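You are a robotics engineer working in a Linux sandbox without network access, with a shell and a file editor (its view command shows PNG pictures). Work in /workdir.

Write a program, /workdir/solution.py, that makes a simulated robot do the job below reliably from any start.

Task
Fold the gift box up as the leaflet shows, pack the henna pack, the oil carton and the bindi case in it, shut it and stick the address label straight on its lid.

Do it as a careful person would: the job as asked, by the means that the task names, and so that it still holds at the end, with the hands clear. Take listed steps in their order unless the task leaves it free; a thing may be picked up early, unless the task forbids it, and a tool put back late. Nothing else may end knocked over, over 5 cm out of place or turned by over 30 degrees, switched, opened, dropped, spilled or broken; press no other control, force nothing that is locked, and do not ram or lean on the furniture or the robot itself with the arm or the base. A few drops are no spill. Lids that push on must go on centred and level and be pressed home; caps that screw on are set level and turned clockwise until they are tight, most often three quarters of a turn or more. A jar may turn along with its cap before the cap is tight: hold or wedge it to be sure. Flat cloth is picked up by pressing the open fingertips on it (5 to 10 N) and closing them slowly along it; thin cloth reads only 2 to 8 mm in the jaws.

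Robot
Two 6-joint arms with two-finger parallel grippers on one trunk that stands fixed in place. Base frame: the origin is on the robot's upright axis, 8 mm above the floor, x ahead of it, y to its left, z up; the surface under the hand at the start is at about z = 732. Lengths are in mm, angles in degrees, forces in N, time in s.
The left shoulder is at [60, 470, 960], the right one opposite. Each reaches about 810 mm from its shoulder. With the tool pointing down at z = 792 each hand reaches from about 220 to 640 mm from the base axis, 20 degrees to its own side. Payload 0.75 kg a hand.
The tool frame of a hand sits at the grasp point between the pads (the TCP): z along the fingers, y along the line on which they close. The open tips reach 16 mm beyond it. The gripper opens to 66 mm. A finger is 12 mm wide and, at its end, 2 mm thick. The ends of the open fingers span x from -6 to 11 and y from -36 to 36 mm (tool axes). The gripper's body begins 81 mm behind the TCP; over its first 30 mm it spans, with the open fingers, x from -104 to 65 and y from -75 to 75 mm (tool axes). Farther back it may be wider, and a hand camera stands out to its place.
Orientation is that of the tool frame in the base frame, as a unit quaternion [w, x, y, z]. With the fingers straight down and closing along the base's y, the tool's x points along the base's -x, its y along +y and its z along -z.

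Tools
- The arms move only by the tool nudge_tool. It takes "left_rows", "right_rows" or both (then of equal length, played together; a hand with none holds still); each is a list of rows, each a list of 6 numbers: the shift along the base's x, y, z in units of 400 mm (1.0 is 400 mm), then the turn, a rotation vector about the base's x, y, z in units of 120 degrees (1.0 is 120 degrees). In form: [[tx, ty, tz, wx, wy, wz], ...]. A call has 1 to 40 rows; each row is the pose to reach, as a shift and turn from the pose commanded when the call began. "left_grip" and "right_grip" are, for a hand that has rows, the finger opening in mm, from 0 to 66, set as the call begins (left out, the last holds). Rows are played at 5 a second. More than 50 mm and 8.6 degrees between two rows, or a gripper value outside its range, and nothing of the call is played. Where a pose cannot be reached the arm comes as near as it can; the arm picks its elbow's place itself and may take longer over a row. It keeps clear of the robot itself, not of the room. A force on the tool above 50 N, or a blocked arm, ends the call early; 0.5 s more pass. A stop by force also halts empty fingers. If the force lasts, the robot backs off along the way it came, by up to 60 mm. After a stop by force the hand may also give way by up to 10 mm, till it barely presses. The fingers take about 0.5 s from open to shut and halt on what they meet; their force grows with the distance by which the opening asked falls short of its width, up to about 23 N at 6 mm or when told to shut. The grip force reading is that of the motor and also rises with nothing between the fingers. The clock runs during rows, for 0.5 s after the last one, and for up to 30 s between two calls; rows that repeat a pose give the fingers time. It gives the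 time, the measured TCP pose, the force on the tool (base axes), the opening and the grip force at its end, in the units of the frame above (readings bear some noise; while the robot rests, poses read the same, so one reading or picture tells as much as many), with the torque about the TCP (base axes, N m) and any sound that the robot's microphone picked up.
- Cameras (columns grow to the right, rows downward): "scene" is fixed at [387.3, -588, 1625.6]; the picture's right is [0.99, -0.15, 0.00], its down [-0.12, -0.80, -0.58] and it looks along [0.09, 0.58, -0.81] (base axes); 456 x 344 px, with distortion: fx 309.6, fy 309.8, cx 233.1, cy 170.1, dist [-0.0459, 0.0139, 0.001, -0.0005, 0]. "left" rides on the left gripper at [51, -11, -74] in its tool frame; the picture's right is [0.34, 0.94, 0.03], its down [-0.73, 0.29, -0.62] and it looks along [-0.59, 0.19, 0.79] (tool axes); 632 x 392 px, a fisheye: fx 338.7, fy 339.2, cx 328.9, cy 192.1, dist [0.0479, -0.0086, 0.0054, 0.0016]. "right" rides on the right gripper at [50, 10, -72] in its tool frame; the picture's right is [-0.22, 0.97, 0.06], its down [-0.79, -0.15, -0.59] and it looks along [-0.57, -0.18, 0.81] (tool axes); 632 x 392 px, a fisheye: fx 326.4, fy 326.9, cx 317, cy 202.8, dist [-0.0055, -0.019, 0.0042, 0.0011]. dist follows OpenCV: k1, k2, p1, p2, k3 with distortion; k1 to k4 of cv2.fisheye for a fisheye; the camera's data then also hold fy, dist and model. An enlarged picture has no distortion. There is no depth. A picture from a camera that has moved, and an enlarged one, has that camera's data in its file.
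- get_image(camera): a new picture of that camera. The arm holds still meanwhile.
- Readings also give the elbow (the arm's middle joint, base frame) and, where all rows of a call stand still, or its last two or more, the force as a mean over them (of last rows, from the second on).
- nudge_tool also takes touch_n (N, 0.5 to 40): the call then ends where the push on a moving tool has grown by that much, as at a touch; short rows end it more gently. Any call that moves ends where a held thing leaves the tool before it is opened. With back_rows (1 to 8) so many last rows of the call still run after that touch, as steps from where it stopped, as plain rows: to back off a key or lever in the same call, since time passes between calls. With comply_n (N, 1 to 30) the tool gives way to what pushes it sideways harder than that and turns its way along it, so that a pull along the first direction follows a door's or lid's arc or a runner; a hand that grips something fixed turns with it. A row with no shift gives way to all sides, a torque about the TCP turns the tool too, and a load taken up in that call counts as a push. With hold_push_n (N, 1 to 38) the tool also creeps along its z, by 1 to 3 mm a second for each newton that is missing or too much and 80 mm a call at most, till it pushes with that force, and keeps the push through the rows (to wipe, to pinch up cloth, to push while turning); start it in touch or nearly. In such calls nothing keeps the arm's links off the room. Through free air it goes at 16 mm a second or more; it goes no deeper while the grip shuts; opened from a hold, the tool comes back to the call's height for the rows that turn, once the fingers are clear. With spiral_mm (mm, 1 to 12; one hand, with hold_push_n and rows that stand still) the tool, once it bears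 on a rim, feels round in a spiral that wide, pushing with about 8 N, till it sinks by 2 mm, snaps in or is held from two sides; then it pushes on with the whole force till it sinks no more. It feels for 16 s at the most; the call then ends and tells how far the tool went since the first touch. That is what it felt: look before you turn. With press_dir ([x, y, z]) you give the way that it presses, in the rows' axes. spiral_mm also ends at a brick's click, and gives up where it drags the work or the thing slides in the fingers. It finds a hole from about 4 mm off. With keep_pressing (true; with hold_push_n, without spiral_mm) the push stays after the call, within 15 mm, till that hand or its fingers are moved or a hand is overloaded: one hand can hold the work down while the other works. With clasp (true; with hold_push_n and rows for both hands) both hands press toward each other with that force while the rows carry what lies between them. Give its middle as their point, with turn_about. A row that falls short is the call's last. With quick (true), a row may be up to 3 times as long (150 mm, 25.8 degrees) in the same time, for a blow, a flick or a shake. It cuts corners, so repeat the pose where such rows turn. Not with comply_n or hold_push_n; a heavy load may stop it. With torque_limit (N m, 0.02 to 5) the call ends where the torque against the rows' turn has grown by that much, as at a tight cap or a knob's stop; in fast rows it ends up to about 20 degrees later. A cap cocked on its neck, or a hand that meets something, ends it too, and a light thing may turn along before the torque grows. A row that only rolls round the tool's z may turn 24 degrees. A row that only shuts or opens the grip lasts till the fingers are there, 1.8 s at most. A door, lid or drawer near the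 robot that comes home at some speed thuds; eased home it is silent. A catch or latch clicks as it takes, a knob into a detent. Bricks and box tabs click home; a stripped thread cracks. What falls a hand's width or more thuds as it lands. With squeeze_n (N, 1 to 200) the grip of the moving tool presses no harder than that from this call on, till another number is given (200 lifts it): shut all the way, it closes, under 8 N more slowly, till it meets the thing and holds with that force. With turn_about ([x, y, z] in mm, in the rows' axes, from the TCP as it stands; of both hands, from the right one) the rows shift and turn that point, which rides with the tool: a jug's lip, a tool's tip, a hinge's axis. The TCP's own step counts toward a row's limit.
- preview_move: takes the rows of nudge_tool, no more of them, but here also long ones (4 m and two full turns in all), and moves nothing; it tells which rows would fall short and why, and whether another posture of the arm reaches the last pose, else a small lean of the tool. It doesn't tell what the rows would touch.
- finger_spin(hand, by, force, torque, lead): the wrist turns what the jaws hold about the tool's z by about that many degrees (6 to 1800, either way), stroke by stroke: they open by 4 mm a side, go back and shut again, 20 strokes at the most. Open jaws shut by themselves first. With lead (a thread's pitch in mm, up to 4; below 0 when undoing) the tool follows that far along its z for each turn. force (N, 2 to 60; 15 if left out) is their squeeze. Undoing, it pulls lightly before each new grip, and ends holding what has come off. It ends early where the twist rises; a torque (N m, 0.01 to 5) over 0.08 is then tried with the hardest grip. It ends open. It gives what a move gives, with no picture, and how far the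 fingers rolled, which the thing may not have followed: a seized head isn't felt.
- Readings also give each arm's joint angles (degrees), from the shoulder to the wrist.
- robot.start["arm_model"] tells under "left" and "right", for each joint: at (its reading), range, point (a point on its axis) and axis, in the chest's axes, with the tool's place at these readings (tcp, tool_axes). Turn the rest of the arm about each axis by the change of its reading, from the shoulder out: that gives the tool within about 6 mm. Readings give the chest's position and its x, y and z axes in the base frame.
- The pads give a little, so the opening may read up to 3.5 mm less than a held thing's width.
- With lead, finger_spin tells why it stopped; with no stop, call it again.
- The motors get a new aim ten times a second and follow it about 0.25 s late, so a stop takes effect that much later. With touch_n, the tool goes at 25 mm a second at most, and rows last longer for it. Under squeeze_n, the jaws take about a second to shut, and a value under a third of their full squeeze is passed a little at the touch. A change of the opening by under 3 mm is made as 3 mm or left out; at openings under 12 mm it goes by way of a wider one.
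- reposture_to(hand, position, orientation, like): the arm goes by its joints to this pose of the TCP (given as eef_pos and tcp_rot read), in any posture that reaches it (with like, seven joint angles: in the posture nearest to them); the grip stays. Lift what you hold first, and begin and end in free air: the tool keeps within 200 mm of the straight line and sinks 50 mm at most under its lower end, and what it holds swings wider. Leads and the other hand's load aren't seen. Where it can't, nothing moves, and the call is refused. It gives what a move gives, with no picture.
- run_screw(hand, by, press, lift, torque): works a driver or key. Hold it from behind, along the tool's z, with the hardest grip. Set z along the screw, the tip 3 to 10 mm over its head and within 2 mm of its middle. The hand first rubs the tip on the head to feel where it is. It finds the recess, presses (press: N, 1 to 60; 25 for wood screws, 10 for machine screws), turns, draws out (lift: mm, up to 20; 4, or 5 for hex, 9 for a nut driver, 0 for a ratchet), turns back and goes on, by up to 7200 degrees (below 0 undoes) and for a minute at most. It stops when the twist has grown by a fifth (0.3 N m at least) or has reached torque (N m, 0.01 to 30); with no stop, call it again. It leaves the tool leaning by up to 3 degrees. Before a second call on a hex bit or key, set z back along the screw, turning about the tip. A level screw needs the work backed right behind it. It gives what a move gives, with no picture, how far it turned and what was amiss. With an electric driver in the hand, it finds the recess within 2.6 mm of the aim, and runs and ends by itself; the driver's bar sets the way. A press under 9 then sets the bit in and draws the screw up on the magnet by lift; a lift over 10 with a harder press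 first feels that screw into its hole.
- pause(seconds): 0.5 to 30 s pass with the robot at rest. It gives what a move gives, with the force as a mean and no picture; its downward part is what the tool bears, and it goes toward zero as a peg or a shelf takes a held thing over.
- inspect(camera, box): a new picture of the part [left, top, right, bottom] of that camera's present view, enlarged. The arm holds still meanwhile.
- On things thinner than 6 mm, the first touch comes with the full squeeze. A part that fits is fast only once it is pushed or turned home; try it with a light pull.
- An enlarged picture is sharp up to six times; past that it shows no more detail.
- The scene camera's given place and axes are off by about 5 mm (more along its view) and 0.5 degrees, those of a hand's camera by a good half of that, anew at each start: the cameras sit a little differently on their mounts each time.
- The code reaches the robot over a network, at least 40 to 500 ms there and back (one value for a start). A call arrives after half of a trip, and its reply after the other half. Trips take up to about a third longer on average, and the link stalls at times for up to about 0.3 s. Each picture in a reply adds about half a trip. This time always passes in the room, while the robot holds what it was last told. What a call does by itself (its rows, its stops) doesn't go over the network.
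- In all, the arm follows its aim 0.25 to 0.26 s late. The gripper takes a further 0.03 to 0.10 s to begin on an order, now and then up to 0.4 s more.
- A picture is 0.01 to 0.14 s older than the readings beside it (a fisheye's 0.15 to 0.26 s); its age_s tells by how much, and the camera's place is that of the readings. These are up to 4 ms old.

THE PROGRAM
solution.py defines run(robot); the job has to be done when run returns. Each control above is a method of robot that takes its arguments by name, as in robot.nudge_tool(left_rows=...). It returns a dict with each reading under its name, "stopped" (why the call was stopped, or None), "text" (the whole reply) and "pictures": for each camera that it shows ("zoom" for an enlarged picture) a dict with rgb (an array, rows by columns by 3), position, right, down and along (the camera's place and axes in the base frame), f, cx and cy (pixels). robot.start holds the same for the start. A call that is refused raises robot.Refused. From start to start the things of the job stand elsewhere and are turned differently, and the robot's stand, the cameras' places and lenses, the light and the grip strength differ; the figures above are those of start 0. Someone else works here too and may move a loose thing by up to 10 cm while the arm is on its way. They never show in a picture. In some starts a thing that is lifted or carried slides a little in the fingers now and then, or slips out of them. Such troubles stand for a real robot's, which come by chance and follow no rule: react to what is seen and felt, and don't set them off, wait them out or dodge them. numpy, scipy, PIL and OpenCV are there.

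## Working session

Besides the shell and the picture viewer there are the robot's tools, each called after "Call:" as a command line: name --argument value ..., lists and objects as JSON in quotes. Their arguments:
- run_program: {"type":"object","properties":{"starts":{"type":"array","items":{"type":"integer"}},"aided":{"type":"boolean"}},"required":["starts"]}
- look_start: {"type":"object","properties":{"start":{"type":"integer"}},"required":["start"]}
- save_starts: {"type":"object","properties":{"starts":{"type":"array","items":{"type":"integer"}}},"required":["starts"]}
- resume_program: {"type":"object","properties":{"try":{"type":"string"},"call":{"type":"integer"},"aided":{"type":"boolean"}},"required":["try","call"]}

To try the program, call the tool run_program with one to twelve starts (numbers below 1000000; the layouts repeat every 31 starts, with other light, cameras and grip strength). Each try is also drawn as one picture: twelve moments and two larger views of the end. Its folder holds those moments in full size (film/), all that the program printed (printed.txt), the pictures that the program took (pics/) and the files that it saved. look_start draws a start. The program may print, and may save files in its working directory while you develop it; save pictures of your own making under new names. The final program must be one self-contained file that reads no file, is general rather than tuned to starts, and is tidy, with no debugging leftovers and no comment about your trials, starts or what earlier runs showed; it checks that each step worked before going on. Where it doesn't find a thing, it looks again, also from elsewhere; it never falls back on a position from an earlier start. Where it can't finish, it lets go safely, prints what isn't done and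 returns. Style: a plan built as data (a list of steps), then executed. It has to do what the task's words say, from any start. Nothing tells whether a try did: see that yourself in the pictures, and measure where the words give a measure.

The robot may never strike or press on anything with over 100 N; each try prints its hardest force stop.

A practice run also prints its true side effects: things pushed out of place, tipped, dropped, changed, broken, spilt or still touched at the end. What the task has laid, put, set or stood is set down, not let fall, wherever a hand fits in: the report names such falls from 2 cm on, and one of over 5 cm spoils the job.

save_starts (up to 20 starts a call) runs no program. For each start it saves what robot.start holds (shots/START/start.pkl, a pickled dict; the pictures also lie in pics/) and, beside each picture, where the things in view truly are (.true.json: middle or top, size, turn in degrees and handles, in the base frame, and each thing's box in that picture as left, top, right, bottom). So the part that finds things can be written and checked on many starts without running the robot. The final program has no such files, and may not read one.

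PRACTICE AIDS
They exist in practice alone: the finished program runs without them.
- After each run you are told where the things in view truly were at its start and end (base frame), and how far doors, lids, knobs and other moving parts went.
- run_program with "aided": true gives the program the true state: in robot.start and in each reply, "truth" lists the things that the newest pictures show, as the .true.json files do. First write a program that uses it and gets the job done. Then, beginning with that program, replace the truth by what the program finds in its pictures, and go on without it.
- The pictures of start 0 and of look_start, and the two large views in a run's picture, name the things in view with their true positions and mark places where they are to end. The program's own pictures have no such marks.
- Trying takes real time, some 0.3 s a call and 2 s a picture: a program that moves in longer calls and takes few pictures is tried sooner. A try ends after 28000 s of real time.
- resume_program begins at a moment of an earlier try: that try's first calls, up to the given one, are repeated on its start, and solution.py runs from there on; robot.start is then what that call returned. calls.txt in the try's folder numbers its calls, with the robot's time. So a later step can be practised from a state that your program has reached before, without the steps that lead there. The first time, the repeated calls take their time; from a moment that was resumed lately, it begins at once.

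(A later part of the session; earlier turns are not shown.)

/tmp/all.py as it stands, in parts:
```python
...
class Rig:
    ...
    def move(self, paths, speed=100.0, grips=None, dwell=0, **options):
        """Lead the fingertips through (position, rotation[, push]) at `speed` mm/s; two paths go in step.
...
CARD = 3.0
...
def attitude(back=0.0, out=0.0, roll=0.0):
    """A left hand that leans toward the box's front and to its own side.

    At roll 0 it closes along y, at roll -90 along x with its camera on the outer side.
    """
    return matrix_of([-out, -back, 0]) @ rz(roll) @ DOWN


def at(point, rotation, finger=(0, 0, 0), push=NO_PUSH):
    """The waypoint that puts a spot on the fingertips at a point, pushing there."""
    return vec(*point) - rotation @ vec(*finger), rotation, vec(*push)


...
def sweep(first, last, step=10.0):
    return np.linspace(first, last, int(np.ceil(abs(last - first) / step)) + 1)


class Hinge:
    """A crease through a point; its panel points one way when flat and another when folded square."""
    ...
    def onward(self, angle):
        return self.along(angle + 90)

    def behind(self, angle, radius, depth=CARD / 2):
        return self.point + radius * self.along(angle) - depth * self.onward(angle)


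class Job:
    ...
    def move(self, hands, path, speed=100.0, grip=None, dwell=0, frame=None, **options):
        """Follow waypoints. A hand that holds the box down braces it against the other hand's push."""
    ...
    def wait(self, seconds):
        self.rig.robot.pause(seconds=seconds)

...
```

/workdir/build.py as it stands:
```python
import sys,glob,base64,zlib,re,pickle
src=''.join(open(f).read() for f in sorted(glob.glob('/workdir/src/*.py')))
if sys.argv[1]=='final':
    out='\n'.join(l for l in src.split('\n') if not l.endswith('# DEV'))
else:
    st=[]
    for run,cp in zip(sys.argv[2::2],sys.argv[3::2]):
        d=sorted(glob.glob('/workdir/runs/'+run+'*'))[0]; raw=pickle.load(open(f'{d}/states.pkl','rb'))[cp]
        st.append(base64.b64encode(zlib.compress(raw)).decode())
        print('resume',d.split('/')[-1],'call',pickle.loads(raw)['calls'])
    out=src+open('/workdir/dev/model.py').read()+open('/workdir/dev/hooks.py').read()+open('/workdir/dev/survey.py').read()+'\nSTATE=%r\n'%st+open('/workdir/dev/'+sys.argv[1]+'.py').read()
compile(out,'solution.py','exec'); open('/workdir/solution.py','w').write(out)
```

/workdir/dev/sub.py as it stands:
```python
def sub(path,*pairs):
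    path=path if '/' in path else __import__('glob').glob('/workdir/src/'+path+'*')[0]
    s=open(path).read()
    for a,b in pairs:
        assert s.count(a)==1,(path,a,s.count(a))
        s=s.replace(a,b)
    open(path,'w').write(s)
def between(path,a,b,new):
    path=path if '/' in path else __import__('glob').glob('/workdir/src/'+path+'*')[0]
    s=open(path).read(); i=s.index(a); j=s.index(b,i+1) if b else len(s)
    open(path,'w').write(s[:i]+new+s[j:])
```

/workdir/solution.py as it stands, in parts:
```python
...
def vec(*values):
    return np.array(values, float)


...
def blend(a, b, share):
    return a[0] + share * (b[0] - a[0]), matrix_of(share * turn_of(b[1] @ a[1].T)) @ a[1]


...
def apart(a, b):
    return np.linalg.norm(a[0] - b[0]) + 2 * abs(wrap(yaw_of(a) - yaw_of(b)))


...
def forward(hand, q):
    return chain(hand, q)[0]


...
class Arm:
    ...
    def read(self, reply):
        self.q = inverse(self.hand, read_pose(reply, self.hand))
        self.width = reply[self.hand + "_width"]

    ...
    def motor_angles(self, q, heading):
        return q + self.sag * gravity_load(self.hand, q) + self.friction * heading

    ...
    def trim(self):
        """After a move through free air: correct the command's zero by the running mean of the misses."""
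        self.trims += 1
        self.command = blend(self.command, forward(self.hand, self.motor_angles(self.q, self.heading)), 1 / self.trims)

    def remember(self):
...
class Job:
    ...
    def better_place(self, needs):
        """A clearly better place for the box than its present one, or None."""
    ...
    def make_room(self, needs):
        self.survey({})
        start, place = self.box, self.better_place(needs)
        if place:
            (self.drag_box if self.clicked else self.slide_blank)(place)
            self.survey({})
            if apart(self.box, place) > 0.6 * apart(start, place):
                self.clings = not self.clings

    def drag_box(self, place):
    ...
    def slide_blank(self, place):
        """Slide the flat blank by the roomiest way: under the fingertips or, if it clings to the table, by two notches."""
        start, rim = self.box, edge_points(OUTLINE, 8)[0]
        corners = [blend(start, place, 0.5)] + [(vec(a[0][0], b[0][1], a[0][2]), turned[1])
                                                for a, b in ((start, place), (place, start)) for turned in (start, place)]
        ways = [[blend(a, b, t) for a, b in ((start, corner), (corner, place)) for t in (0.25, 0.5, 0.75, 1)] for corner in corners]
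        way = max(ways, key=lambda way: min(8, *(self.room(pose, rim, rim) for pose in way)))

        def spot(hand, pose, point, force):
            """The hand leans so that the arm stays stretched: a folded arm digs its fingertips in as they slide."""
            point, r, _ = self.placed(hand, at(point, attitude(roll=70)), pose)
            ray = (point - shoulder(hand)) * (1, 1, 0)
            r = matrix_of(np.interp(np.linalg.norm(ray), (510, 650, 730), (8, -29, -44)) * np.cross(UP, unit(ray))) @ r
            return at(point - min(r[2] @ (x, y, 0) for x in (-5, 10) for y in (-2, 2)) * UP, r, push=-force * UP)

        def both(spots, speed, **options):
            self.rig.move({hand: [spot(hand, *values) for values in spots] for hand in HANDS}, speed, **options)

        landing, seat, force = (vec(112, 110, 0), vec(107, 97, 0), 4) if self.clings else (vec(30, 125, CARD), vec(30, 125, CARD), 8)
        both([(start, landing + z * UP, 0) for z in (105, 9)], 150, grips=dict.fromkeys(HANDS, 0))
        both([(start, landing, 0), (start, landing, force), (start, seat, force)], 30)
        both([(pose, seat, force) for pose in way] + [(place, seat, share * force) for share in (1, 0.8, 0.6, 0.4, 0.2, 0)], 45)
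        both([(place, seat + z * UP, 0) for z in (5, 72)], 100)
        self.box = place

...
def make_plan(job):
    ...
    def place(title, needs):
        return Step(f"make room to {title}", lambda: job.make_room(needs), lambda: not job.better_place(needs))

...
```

```bash
cd /workdir && ./L 065 40 150; ./L 066 40 150
```

```text
runs/065_start9
13:20
RESULT 0 [14.2  5.9  0. ] -1.6
#80 L [30 125 13] e[0.4 2.2 0.3] F[1 -0 1] w0 R [30 -125 13] e[-1 -0.9 -0 ] F[1 2 2] w0 |  
#81 L [30 125 4] e[0.8 2.2 0.2] F[2 -1 11] w0 R [30 -125 4] e[-1.2 -1.7 -1.3] F[0 2 14] w0 |  
#82 L [57 176 4] e[-0.7 0.1 0.6] F[-2 0 -2] w0 R [99 -70 4] e[-1.4 0 -0.3] F[-1 -1 -2] w0 | box[369,48,750] y0 
#83 L [57 176 76] e[-0.3 -0.4 -1.4] F[-1 -1 -3] w0 R [99 -70 76] e[-0.1 0.4 -2.7] F[-0 -0 -3] w0 |  
RESULT 0 [-3.5 -1.9  0. ] -0.2
#85 L [112 110 9] e[1.2 1.6 2.8] F[1 -1 2] w0 R [112 -110 10] e[-1.9 0.1 0.6] F[1 1 2] w0 |  
#86 L [107 97 0] e[6.4 16.3 0.8] F[1 6 10] w0 R [107 -97 1] e[3 -13.3 -1.5] F[-5 -9 18] w0 |  
#87 L [53 38 0] e[49.3 57.8 1.4] F[3 -3 -0] w0 R [26 -154 1] e[11.3 4.8 2.1] F[-5 -5 2] w0 | box[340,50,750] y-7 Rbe=1 ['stops so far: 1', 'stopped in
a hand ran into something
#88 L [102 96 5] e[3.9 10.7 -3.1] F[-1 1 -4] w0 | box[340,51,750] ['stops so far: 1']
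#89 L [102 96 6] e[3.8 10.7 -2.9] F[-1 1 -2] w20 | box[341,51,750] ['stops so far: 1']
#90 L [103 93 46] e[3.9 10.1 -3.5] F[-1 0 -2] w20 |  ['stops so far: 1']
#91 R [38 -149 6] e[0.7 1.3 -2.3] F[-6 -5 1] w0 | box[341,52,750] ['stops so far: 1']
#92 R [38 -148 7] e[1.4 1.8 -2.6] F[-2 -2 -0] w20 |  ['stops so far: 1']
#93 R [42 -144 48] e[0.1 1.2 -5.2] F[0 0 -3] w20 |  ['stops so far: 1']
RESULT 1 [38.6 47.   0. ] 0.8
#95 L [112 110 9] e[5.3 10 3 ] F[1 -1 1] w0 R [112 -110 9] e[-0.7 1.7 -1.4] F[-0 1 1] w0 |  ['stops so far: 1']
#96 L [107 97 0] e[9.6 23.7 0.7] F[-2 5 7] w0 R [107 -97 0] e[4.8 -11.7 -1.3] F[-6 -12 15] w0 |  ['stops so far: 1']
#97 L [125 112 0] e[-9.4 8.9 0.9] F[-2 1 2] w0 R [150 -81 1] e[-32.5 -24.3 -1.5] F[3 5 -0] w0 | box[346,51,750] y-5 ['stops so far: 2, the hardest at 
a hand ran into something
#98 L [116 120 4] e[0.4 -0.2 -2.4] F[3 -2 -3] w0 |  ['stops so far: 2, the hardest at 54 N']
#99 L [116 120 5] e[-0.9 -0 -2.8] F[-2 0 -2] w20 |  ['stops so far: 2, the hardest at 54 N']
#100 L [119 118 46] e[-0.7 0 -4.7] F[-0 0 -2] w20 |  ['stops so far: 2, the hardest at 54 N']
#101 R [117 -106 2] e[-2.6 -3.2 -2.2] F[6 7 -2] w0 |  ['stops so far: 2, the hardest at 54 N']
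#102 R [117 -106 3] e[-2.9 -3.5 -2.9] F[5 6 -2] w14 | box[342,51,750] y-6 ['stops so far: 2, the hardest at 54 N']
#103 R [115 -107 44] e[-3.5 -4.3 -4.2] F[0 1 -3] w20 | box[338,57,750] ['stops so far: 2, the hardest at 54 N']
RESULT 1 [-34.4   7.1   0. ] -6.6
#105 L [112 110 9] e[2.1 -1.4 3.6] F[1 -1 2] w0 R [112 -110 9] e[-4.3 -1.2 0.8] F[1 1 1] w0 |  ['stops so far: 2, the hardest at 54 N']
#106 L [107 97 0] e[6.4 12.6 0.6] F[2 3 12] w0 R [107 -97 0] e[0.7 -14.5 -1.4] F[-2 -9 14] w0 |  ['stops so far: 2, the hardest at 54 N']
#107 L [151 73 0] e[-26.8 28.7 0.7] F[2 -1 0] w0 R [78 -106 0] e[19.2 -0.3 -0.9] F[-0 -1 0] w0 | box[341,60,750] y-14 ['stops so far: 3, the hardest a
a hand ran into something
#108 L [124 102 4] e[-1.3 1 -0.4] F[7 -4 -3] w0 | box[340,60,750] y-13 ['stops so far: 3, the hardest at 54 N']
#109 L [125 102 5] e[-1.8 1.6 -1.4] F[3 -2 -2] w20 |  ['stops so far: 3, the hardest at 54 N']
#110 L [125 101 46] e[-3 2.2 -3.6] F[0 -0 -3] w20 |  ['stops so far: 3, the hardest at 54 N']
#111 R [99 -107 2] e[2.7 -1.4 -0.3] F[3 4 -3] w0 |  ['stops so far: 3, the hardest at 54 N']
#112 R [99 -107 3] e[1.9 -2.4 -0.7] F[2 2 -3] w20 |  ['stops so far: 3, the hardest at 54 N']
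#113 R [98 -108 44] e[2.9 -2.3 -2.2] F[-1 -0 -2] w20 |  ['stops so far: 3, the hardest at 54 N']
RESULT 1 [-16.6 -18.9   0. ] 15.3
END box[340, 60, 750] y-13 t0 
runs/066_start0
13:20
#68 L [-15 175 125] e[-0.3 -0.5 1.3] F[2 -4 -2] w66 | box[367,45,734] y18 t0 
#69 R [-15 -175 125] e[-0.8 0.1 -1.7] F[-5 -1 2] w66 |  
#70 L [30 125 13] e[-1.5 0.5 -0.4] F[1 0 1] w0 R [30 -125 12] e[0.2 -0.2 0.6] F[-0 1 2] w0 |  
#71 L [30 125 4] e[-1.3 1.4 -2 ] F[-0 -0 9] w0 R [30 -125 3] e[-1.3 -1.4 -2.4] F[-1 -0 8] w0 |  
#72 L [72 111 4] e[0.4 0.5 -1 ] F[0 0 -3] w0 R [-2 -128 4] e[0.2 0.1 1.1] F[1 1 -2] w0 | y17 
#73 L [72 111 76] e[1 0.7 -0.8] F[-1 -1 -3] w0 R [-2 -128 76] e[-0.3 -0.3 -0.8] F[0 -0 -2] w0 |  
RESULT 0 [-5.7 -1.9  0. ] 17.0
#75 L [30 125 13] e[-1.4 0.2 -0.4] F[0 -1 2] w0 R [30 -125 12] e[0.4 0.4 0.2] F[0 1 1] w0 |  
#76 L [30 125 4] e[-2.3 1.7 -2 ] F[0 2 12] w0 R [30 -125 3] e[-1 -0.5 -2.6] F[-2 -1 7] w0 |  
#77 L [6 78 4] e[-0.6 -1 0.3] F[-1 1 -3] w0 R [-100 -148 4] e[0.9 0.4 0.1] F[1 0 -2] w0 | box[366,43,734] 
#78 L [6 78 76] e[-0.1 -0.5 -0.7] F[0 -0 -3] w0 R [-100 -148 76] e[0.2 -0.4 0.3] F[1 -0 -3] w0 |  
RESULT 0 [63.8 41.   0. ] 24.8
#80 L [30 125 13] e[-1.2 1.3 -0.9] F[0 -2 1] w0 R [30 -125 12] e[-0.1 0.3 -0.2] F[0 0 2] w0 |  
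#81 L [30 125 4] e[-1.7 1.7 -1.9] F[-1 2 11] w0 R [30 -125 3] e[-1.7 -0.3 -2.6] F[3 2 10] w0 |  
#82 L [72 113 4] e[1.2 -0.5 0.4] F[-1 1 -2] w0 R [-0 -126 4] e[-0.3 0.4 -0.2] F[2 0 -3] w0 |  
#83 L [72 113 76] e[1.4 0.1 -0.7] F[-0 -1 -3] w0 R [-0 -126 76] e[-0.4 -0 -1.2] F[-0 1 -2] w0 |  
RESULT 0 [-6.4 -4.   0. ] 16.7
#85 L [112 110 10] e[-1.5 0.4 -0 ] F[1 -0 1] w0 R [112 -110 10] e[-0.9 0.3 -0.9] F[-2 -2 2] w0 |  
#86 L [107 97 1] e[4.5 9.1 -2.4] F[-3 10 7] w0 R [107 -97 1] e[4.7 -13.3 -3 ] F[-0 -3 7] w0 |  
#87 L [65 22 0] e[-0.8 -1 -1.1] F[0 -1 -3] w0 R [-16 -154 1] e[0.8 -0.1 0.5] F[1 0 -2] w0 | box[302,12,734] y-7 
#88 L [65 22 72] e[-0.1 -0.7 -1.4] F[0 0 -2] w0 R [-16 -154 73] e[-0.4 -1.1 -0.4] F[-0 -0 -2] w0 | box[303,11,734] 
RESULT 1 [0.2 9.5 0. ] 0.2
#90 L [112 110 9] e[-0.1 0.5 0.2] F[1 -1 1] w0 R [112 -110 10] e[-0.2 -0.3 0.8] F[1 1 2] w0 |  
#91 L [107 97 0] e[4 14.5 -1.9] F[-1 5 12] w0 R [107 -97 1] e[4.9 -8.7 -2 ] F[-3 -8 6] w0 |  
#92 L [157 155 0] e[1.1 0.5 -1 ] F[0 0 -2] w0 R [184 -37 1] e[3.7 1.1 2.4] F[5 7 -3] w0 | box[367,22,734] y6 
#93 L [157 155 72] e[0.9 1.4 -1.3] F[1 1 -2] w0 R [184 -37 73] e[2.5 -0.7 -0.7] F[1 2 -3] w0 |  
RESULT 1 [ -5.3 -24.9   0. ] 5.4
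#95 L [112 110 9] e[-1.5 -0.4 -0.2] F[0 0 2] w0 R [112 -110 10] e[0.9 -1.1 0.3] F[0 -0 1] w0 |  
#96 L [107 97 0] e[2.6 13.8 -2.4] F[-3 8 11] w0 R [107 -97 1] e[5 -14.4 -3.1] F[-3 -6 11] w0 |  
#97 L [87 140 1] e[1.2 -2 0.3] F[3 -2 -3] w0 R [126 -50 1] e[2 1 1.7] F[5 4 -3] w0 | box[372,27,734] y18 
#98 L [87 140 73] e[0.4 -0 -0.6] F[-0 -1 -3] w0 R [126 -50 73] e[0.1 0.1 -1.9] F[1 0 -2] w0 |  
RESULT 1 [  5.2 -18.    0. ] 0.7
END box[372, 27, 734] y18 t0 
```

```bash
cd /workdir && head -12 runs/065_start9/log.txt | cut -c1-150
```

```text
#68 L [-15 175 125] e[0 0.7 -1.3] F[-4 0 0] w66 | box[356,79,750] y-29 t0 
#69 R [-15 -175 125] e[0.6 0.6 1.3] F[-0 6 -1] w66 |  
#70 L [30 125 12] e[1.2 0.1 2.4] F[1 0 2] w0 R [30 -125 13] e[-0.8 0.2 -0.7] F[1 2 1] w0 |  
#71 L [30 125 3] e[0.2 0.4 0.3] F[-0 -1 11] w0 R [30 -125 4] e[-0.5 -1.1 -1.2] F[-0 3 11] w0 |  
#72 L [-6 106 4] e[0.6 -2.1 1.3] F[1 1 -2] w0 R [115 -113 4] e[-1.4 -0.2 -0.2] F[1 2 -3] w0 | box[372,58,750] y-4 
#73 L [-6 106 76] e[-2 -1.8 -0.7] F[0 -0 -2] w0 R [115 -113 76] e[-0.5 -0.3 -1.4] F[0 1 -3] w0 |  
RESULT 0 [-0.7  7.9  0. ] -3.8
#75 L [30 125 13] e[-0.2 0.2 0.6] F[1 -1 1] w0 R [30 -125 13] e[-2 0.8 1 ] F[1 0 2] w0 |  
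#76 L [30 125 4] e[-1 1 0.2] F[-2 1 12] w0 R [30 -125 4] e[-2.2 0.6 -1 ] F[-0 -0 10] w0 |  
#77 L [-27 65 4] e[1.1 -0.9 1.4] F[2 -2 -3] w0 R [-45 -184 4] e[-0.1 -0 0 ] F[2 -0 -4] w0 | box[317,11,750] y-10 
#78 L [-27 65 76] e[-0.8 0.8 -2.5] F[-1 1 -4] w0 R [-45 -184 76] e[-0.2 0.3 0 ] F[0 0 -2] w0 |  
RESULT 0 [14.2  5.9  0. ] -1.6
```

```bash
cd /workdir && python3 - <<'E'
exec(open('/workdir/dev/sub.py').read())
sub('54',("            if apart(self.box, place) > 0.6 * apart(start, place):\n                self.clings = not self.clings\n","            self.clings |= apart(start, self.box) < 0.35 * apart(start, place)\n"),
("(vec(112, 110, 0), vec(107, 97, 0), 4)","(vec(109, 104, 0), vec(105.5, 88, 0), 5)"))
sub('20',("        self.trims += 1\n        self.command = blend(self.command, forward(self.hand, self.motor_angles(self.q, self.heading)), 1 / self.trims)\n",
"        implied = forward(self.hand, self.motor_angles(self.q, self.heading))\n        self.trims = self.trims + 1 if np.linalg.norm(implied[0] - self.command[0]) < 6 else 1\n        self.command = blend(self.command, implied, 1 / self.trims)\n"))
sub('70',("lambda: not job.better_place(needs))","lambda: not job.better_place(needs), 6)"))
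E
cat dev/t41.py; grep -n "def fold_ear" -A32 runs/056_start0/solution.py | head -60; grep -A40 "#### 8" runs/056_start9/log.txt | cut -c1-170 | head -40
```

```text
import sys; sys.argv=['x']
exec(open('/workdir/dev/dry.py').read())
def ear_angle(tip,w,F):
    H=hand_model(w); out=PANELS['left back ear'][3]; pts=np.vstack([edge_points(out,1.5)[0]*[1,1,1]+1.5*UP]); c=pts.mean(0)
    pts=np.vstack([c+(pts-c)*t for t in np.linspace(.1,1,12)])-1.5*UP
    for a in range(175,60,-1):
        p=apply(invert(tip),apply(panel_poses({'back':F,'left back ear':a})['left back ear'],pts))
        if min((p@H[k][2][:,:3].T+H[k][2][:,3]).max(1).min() for k in('fin+1','fin-1'))<0: return a
for x,y,z,lean,w in ((34,60,22,55,0),(39,60,25,55,0),(39,60,25,40,0),(0,60,20,50,66),(0,55,20,50,66),(0,50,20,50,66),(0,55,14,50,66),(0,50,14,50,66),(0,55,14,40,66),(0,50,14,40,66),(0,60,14,35,66),(0,55,14,30,66),(0,60,14,25,66),(0,50,14,25,66)):
    print(x,y,z,lean,w,[ear_angle((vec(x,y,z),attitude(0,lean,-90)),w,F) for F in (82,78,74,71)])
1248:    def fold_ears(self, hand):
1249-        self.pin(OTHER[hand], 0, 110, 60, 38)
1250-        for wall in ("back", "front"):
1251-            if self.angles[f"{hand} {wall} ear"] < 80:
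1252-                self.fold_ear(hand, wall)
1253-
1254:    def fold_ear(self, hand, wall):
1255-        s = 1 if wall == "back" else -1
1256-        upright = Hinge((s * 51.6, 85, CARD / 2), (s, 0, 0))
1257-        angle = self.angles[wall]
1258-        hinge = Hinge(upright.behind(angle, 17, 0), (0, 1, 0), upright.onward(angle))
1259-
1260-        def spot(a, effort=0.0, radius=32):
1261-            r = attitude(0, np.interp(a, (0, 145), (30, 55) if s > 0 else (20, 40)), -90)
1262-            return at(hinge.behind(a, radius, 5), r, push=effort * hinge.onward(a))
1263-
1264-        first = spot(-32, radius=40)
1265-        self.move(hand, [at(first[0] + (0, 25, 70), first[1]), at(first[0] + (0, 0, 4), first[1])], 150, grip=0)
1266-        self.move(hand, [spot(a, 1.7) for a in sweep(0, 145, 15)] + [spot(149, 3)], 70)
1267-        self.wait(11)
1268-        last = spot(45, radius=45)
1269-        self.move(hand, [spot(110), spot(80), last, at(last[0] + (0, 30, 60), last[1])], 100)
1270-
1271-    def land_on_ears(self):
1272-        """Lay the flanks of the left hand's open fingers on the two left ears."""
1273-        r, flank = attitude(0, 72, -90), (14.3, 0, -32)
1274-        self.move("left", [at((-15, 115, 90), r, flank), at((0, 93, 65), r, flank)], 120, grip=40)
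1275-        self.move("left", [at((2, 91, 63), r, flank)], grip=62, dwell=2)
1276-        self.move("left", [at((2, 90, 53), r, flank), at((2, 90, 51), r, flank, -18 * UP)], 25)
1277-
1278-    def draw_ears(self, last):
1279-        """Draw the front and back walls upright by closing the fingers that lie on their ears."""
1280-        r, flank = attitude(0, 72, -90), (14.3, 0, -32)
1281-        for width in sweep(62, last, 11)[1:]:
1282-            self.move("left", [at((2, 89, 49), r, flank, -18 * UP)], 25, grip=width, dwell=1)
1283-
1284-    def square_walls(self):
1285-        self.land_on_ears()
1286-        self.draw_ears(35)
#### 8 fold in the left ears
#159 R [-0 -102 18] e[-1.4 -1.5 -0.1] F[-2 -2 2] w60 | lid=1 Lbe=-1 
#160 R [-0 -102 9] e[-1.1 -1 -2 ] F[1 5 27] w60 |  
#161 L [80 116 17] e[0.1 1.1 0.1] F[-5 1 1] w0 |  
#162 L [34 60 22] e[2.5 0.9 0.6] F[-6 2 3] w0 | B=72 Lbe=142 Rbe=-2 
#164 L [27 150 84] e[0.6 -0.5 -1.2] F[4 -3 -2] w0 | Lbe=85 
#165 L [-79 116 19] e[0.6 0.4 -1.6] F[-3 4 2] w0 |  
#166 L [-33 60 21] e[-4.9 -1 -1.9] F[3 1 2] w0 | box[382,42,750] y-7 F=73 Lfe=165 Lt=1 Rfe=-1 
#168 L [-26 150 82] e[0.2 -0.5 -0.1] F[4 -2 -2] w0 | F=72 Lfe=99 
  survey 3 417 of 433
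  seen [383.  40.] -7.1 err [-1.   1.1] 0.1 Lfe 99/99 Lbe 88/85 Rw 0/-10
== checkpoint s9 call 177 t 398 cpu 17 box[382, 43, 750] y-7 t0 F=71? B=72? lid=1? Lfe=99 Lbe=85? Lt=1 Rfe=-1 Rbe=-1? Rw=-10
#### 9 fold in the right ears
#178 L [-0 102 18] e[1.3 0.6 1.8] F[-2 2 2] w60 | box[382,43,750] F=71 Rbe=-1 
#179 L [-0 102 9] e[0.3 1.8 0.1] F[3 -1 28] w60 |  
#180 R [81 -116 13] e[-1.4 -1.6 -1.8] F[-4 -4 2] w0 |  
#181 R [38 -60 25] e[1.5 -1.1 0 ] F[-4 -2 2] w0 | B=71 Rbe=147 
#183 R [31 -150 87] e[-0.3 1.2 -0.5] F[4 3 -2] w0 | Rbe=88 
#184 R [-81 -116 12] e[-1.8 -0.9 -1.6] F[-2 -4 2] w0 |  
#185 R [-38 -60 25] e[-5.8 2.3 -0.6] F[1 -2 2] w0 | F=75 Rfe=162 
#187 R [-31 -150 88] e[-1.4 0.7 0.3] F[3 4 -3] w0 | Rfe=97 
  survey 3 435 of 453
  seen [383.  39.] -7.3 err [-1.3  0.9] -0.0 Rfe 99/97 Rbe 89/88 Rw 0/-10
== checkpoint s10 call 196 t 460 cpu 20 box[382, 43, 750] y-7 t0 F=73? B=71? lid=1? Lfe=99 Lbe=85? Lt=1 Rfe=97 Rbe=88 Rw=-10
#### 10 square the front and back walls
#197 L [-0 58 69] e[-1.1 -1.5 -0.2] F[-4 2 3] w40 | F=73 
#198 L [2 56 67] e[0.4 -1.1 -0.4] F[-3 1 2] w62 |  
#199 L [2 55 55] e[1.3 -0.9 6.6] F[0 1 25] w61 | F=75 Lfe=102 Lbe=86 
#200 L [2 54 53] e[1.5 0.1 7.6] F[-4 5 26] w52 | F=80 B=76 
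#201 L [2 54 53] e[1.7 -0 6.1] F[-6 3 25] w43 | F=83 B=80 
#202 L [2 54 53] e[0.4 -0.2 4.3] F[-8 5 25] w33 | B=87 Lfe=101 Lbe=87 
  survey 3 430 of 447
  seen [383.  39.] -7.5 err [-1.4  0.7] -0.1 F 83/82 B 81/81 Rw 0/-10
== checkpoint s11 call 212 t 490 cpu 22 box[382, 43, 750] y-7 t0 F=82? B=81? Lfe=99 Lbe=85 Lt=1 Rfe=97 Rbe=88 Rw=-10
#### 11 raise the right side wall
#213 L [-0 102 18] e[-1.2 -1 -1.5] F[-2 1 2] w60 | F=82 B=81 Lfe=99 Lbe=85 
#214 L [-0 102 9] e[0 -0.9 -0 ] F[6 -5 27] w60 | box[383,42,750] 
#215 R [-16 -169 12] e[-0.1 -1 -1.5] F[1 0 2] w66 |  
#216 R [-16 -169 4] e[0.1 -0.7 -0.2] F[1 -1 10] w66 |  
#217 R [-16 -165 4] e[-0.2 -2.4 0.3] F[-1 -12 -0] w66 |  
```

```bash
cd /workdir && python3 - <<'E'
exec(open('/workdir/dev/sub.py').read())
between('56','        r = attitude(0, 42, -90)','    def land_on_ears','''        r = attitude(0, 52, -90)
        self.move(hand, [at((0, 150, 35), r)], 120, grip=58, dwell=1)
        self.move(hand, [at((0, y, z), r, push=(0, -push, 0)) for y, z, push in ((125, 21, 0), (92, 20, 3))], 50)
        self.move(hand, [at((0, 48, 18), r, push=(0, -5, 0))], 40, grip=66)
        self.wait(11)
        self.move(hand, [at((0, 90, 22), r), at((0, 120, 26), r), at((0, 160, 80), r)], 80)

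    def turn_ear(self, hand, wall):
        upright, angle = Hinge((51.6, 85, CARD / 2), (1, 0, 0)), self.angles[wall]
        m = vec(1 if wall == "back" else -1, 1, 1)
        hinge = Hinge(m * upright.behind(angle, 17, 0), (0, 1, 0), m * upright.onward(angle))

        def spot(a, radius=32, effort=0.0, shift=(0, 0, 0)):
            r = attitude(0, np.interp(a, (0, 115), (30, 55) if wall == "back" else (20, 40)), -90)
            return at(hinge.behind(a, radius, 5) + shift, r, push=effort * hinge.onward(a))

        self.move(hand, [spot(-32, 40, shift=(0, y, z)) for y, z in ((40, 25), (0, 4))], 150, grip=0)
        self.move(hand, [spot(a, effort=1.7) for a in sweep(0, 115, 15)], 70, dwell=5)
        self.move(hand, [spot(85), spot(85, shift=(0, 65, 20))], 120)

''')
E
sed -i 's/^for x,y,z,lean,w in .*/for x,y,z,lean,w in ((0,48,18,52,66),(0,44,18,52,66),(0,52,18,52,66),(0,48,22,52,66),(0,48,14,52,66)):/' dev/t41.py; python3 dev/t41.py; python3 dev/dryfull.py "[0,4]" | grep -v "shut_lid.*card"
```

```text
0 48 18 52 66 [156, 154, 153, 152]
0 44 18 52 66 [159, 156, 155, 154]
0 52 18 52 66 [153, 152, 150, 150]
0 48 22 52 66 [155, 153, 151, 150]
0 48 14 52 66 [157, 155, 154, 153]
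== 0 ['[375.  40.] 0', '[375.  40.] 0', '[375.  40.] 0', '[375.  40.] 0']
  fold_ears L card -10 rail left wing 5
  fold_ears L card -7 rail left wing 0
  fold_ears L card -10 rail right wing 5
  fold_ears L card -7 rail right wing 0
== 4 ['[381. -90.] -8', '[ 357. -100.] 4', '[375.   0.] 0', '[375.   0.] 0']
  fold_ears L card -10 rail left wing 5
  fold_ears L card -7 rail left wing 0
  fold_ears L card -10 rail right wing 5
  fold_ears L card -7 rail right wing 0
  drag_box/make_room R card 0 cam flap 10
  wedge/shut_lid R jump -26 3
```

```bash
cd /workdir && python3 build.py full 061_start4 s8
```

```text
resume 061_start4 call 161
```

Call:
resume_program --try "061_start4" --call 161 --aided true

```text
start 4: the program ran to its end; ended at 741 s after 199 calls; force stops 0; side effects: none; picture: runs/067_start4/film.png
truly, at the start (base frame, mm): gift box middle [319.0, -152.0, 733.0], turned -83.0 degrees; henna pack middle [439.0, 193.0, 747.0], turned -153.0 degrees; gift box inside top [323.0, -152.0, 734.0], turned -83.0 degrees; oil carton middle [421.0, 252.0, 751.0], turned 56.0 degrees; bindi case middle [354.0, 344.0, 746.0], turned -85.0 degrees; address label middle [396.0, -400.0, 806.0], turned -120.0 degrees; gift box back wall middle [396.0, -143.0, 733.0], turned to -0.0 degrees (shut 90.0, open 0.0); gift box right back ear middle [407.0, -250.0, 733.0], turned to 0.0 degrees (shut 90.0, open 0.0); gift board middle [404.0, 267.0, 735.0], turned -155.0 degrees; gift box lid middle [472.0, -134.0, 733.0], turned to -0.0 degrees (shut 90.0, open 0.0); gift box right outer wall middle [332.0, -267.0, 733.0], turned to -0.0 degrees (shut 90.0, open 0.0); gift box right lid wing middle [484.0, -230.0, 733.0], turned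 to 0.0 degrees (shut 90.0, open 0.0); gift box left back ear middle [382.0, -37.0, 733.0], turned to 0.0 degrees (shut 90.0, open 0.0); gift box right wall top middle [335.0, -296.0, 733.0], turned to -0.0 degrees (shut 90.0, open 0.0); gift box front wall middle [241.0, -161.0, 733.0], turned to 0.0 degrees (shut 90.0, open 0.0); gift box left lid wing middle [462.0, -39.0, 733.0], turned to 0.0 degrees (shut 90.0, open 0.0)
truly, at the end (base frame, mm): gift box middle [370.0, -84.0, 733.0], turned -100.0 degrees; henna pack middle [439.0, 193.0, 747.0], turned -153.0 degrees; gift box inside top [374.0, -85.0, 734.0], turned -100.0 degrees; oil carton middle [421.0, 252.0, 751.0], turned 56.0 degrees; bindi case middle [354.0, 344.0, 746.0], turned -85.0 degrees; address label middle [396.0, -400.0, 806.0], turned -120.0 degrees; gift box right wall top middle [348.0, -205.0, 776.0], turned to 47.2 degrees (shut 90.0, open 0.0); gift box right inner wall middle [352.0, -181.0, 787.0], turned to 66.8 degrees (shut 90.0, open 0.0); gift box left lid wing middle [455.0, -2.0, 835.0], turned to -8.2 degrees (shut 90.0, open 0.0); gift box right lid wing middle [418.0, -191.0, 835.0], turned to -1.2 degrees (shut 90.0, open 0.0); gift box left inner wall middle [401.0, 87.0, 734.0], turned to 0.5 degrees (shut 90.0, open 0.0); gift box right outer wall middle [351.0, -188.0, 753.0], turned to 48.6 degrees (shut 90.0, open 0.0); gift box left wall top middle [396.0, 58.0, 733.0], turned to 0.2 degrees (shut 90.0, open 0.0); gift box left front ear middle [352.0, 4.0, 761.0], turned to 92.3 degrees (shut 90.0, open 0.0); gift box right front ear middle [322.0, -162.0, 761.0], turned to 89.3 degrees (shut 90.0, open 0.0); gift box left back ear middle [419.0, -5.0, 761.0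], turned to 84.6 degrees (shut 90.0, open 0.0)
truly, parts that move: gift box back wall turns from 90 (shut) to 0 (open) degrees: -0 at the start, -0 to 108.3 on the way, 79.9 at the end; gift box right back ear turns from 90 (shut) to 0 (open) degrees: 0 at the start, -1.5 to 149.8 on the way, 88.6 at the end; gift box lid turns from 90 (shut) to 0 (open) degrees: -0 at the start, -2 to 16.5 on the way, 3.9 at the end; gift box right outer wall turns from 90 (shut) to 0 (open) degrees: -0 at the start, -0.6 to 90.4 on the way, 48.6 at the end; gift box right lid wing turns from 90 (shut) to 0 (open) degrees: 0 at the start, -2 to 0 on the way, -1.2 at the end; gift box left back ear turns from 90 (shut) to 0 (open) degrees: 0 at the start, -3.2 to 151.6 on the way, 84.6 at the end; gift box right wall top turns from 90 (shut) to 0 (open) degrees: -0 at the start, -0 to 85.5 on the way, 47.2 at the end; gift box front wall turns from 90 (shut) to 0 (open) degrees: 0 at the start, 0 to 137.8 on the way, 81.8 at the end
Trouble at 'roll in the right side wall': the right hand cannot reach along its path.
Trouble at 'roll in the right side wall': the right hand cannot reach along its path.
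FAILED 12 its check failed
```

```bash
cd /workdir && ./S 067 "^(####|CHECK|FAILED|.*Failed|.*Error|  seen|  found|  packed|  label|  in hand|  lid)" 170
```

```text
== 067_start4 s12 call 283 t 608 cpu 16
#### 8 fold in the left ears
  seen [376. -92.] -7.6 err [-0.9 -1.2] 0.1 Lfe 97/97 Lbe 92/90 Lw 0/-8
#### 9 fold in the right ears
  seen [375. -92.] -7.8 err [-1. -1.] 0.0 Lw 0/-8 Rfe 97/95 Rbe 93/150
#### 10 square the front and back walls
  seen [376. -93.] -8.2 err [-1.5 -0.5] 0.1 F 82/81 B 80/80 Lw 0/-8 Rbe 93/150
#### 11 raise the right side wall
  seen [376. -91.] -8.2 err [-1.2 -1.2] 0.3 Lw 0/-8 Ro 0/-0
CHECK FAILED raise the right side wall
  seen [375. -91.] -8.4 err [-0.7 -0.8] 0.3 Lw 0/-8 Ro 4/-0 Rt 0/9
CHECK FAILED raise the right side wall
  seen [374. -90.] -8.6 err [-1.6 -1. ] 0.1 Lw 0/-8 Ro 53/47 Rt 0/12
#### 12 roll in the right side wall
  seen [374. -92.] -9.9 err [-1.7 -1.1] -0.0 Lw 0/-8 Rfe 97/89 Ro 48/49 Rt 57/47 Ri 59/67
CHECK FAILED roll in the right side wall
    raise Failed(f"the {hand} hand cannot reach along its path")
<run_path>.Failed: the right hand cannot reach along its path
  seen [376. -92.] -10.0 err [-1.2 -0.7] 0.1 Lbe 92/86 Lw 0/-8 Rfe 97/89 Ro 49/49 Rt 55/47 Ri 60/67
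CHECK FAILED roll in the right side wall
    raise Failed(f"the {hand} hand cannot reach along its path")
<run_path>.Failed: the right hand cannot reach along its path
  seen [373. -90.] -10.7 err [-1.5 -1. ] 0.0 Lfe 97/92 Lbe 92/85 Lw 0/-8 Rfe 97/89 Ro 49/49 Rt 55/47 Ri 61/67
CHECK FAILED roll in the right side wall
FAILED 12 Traceback (most recent call last):
    raise Failed("its check failed")
<run_path>.Failed: its check failed
13:35
```

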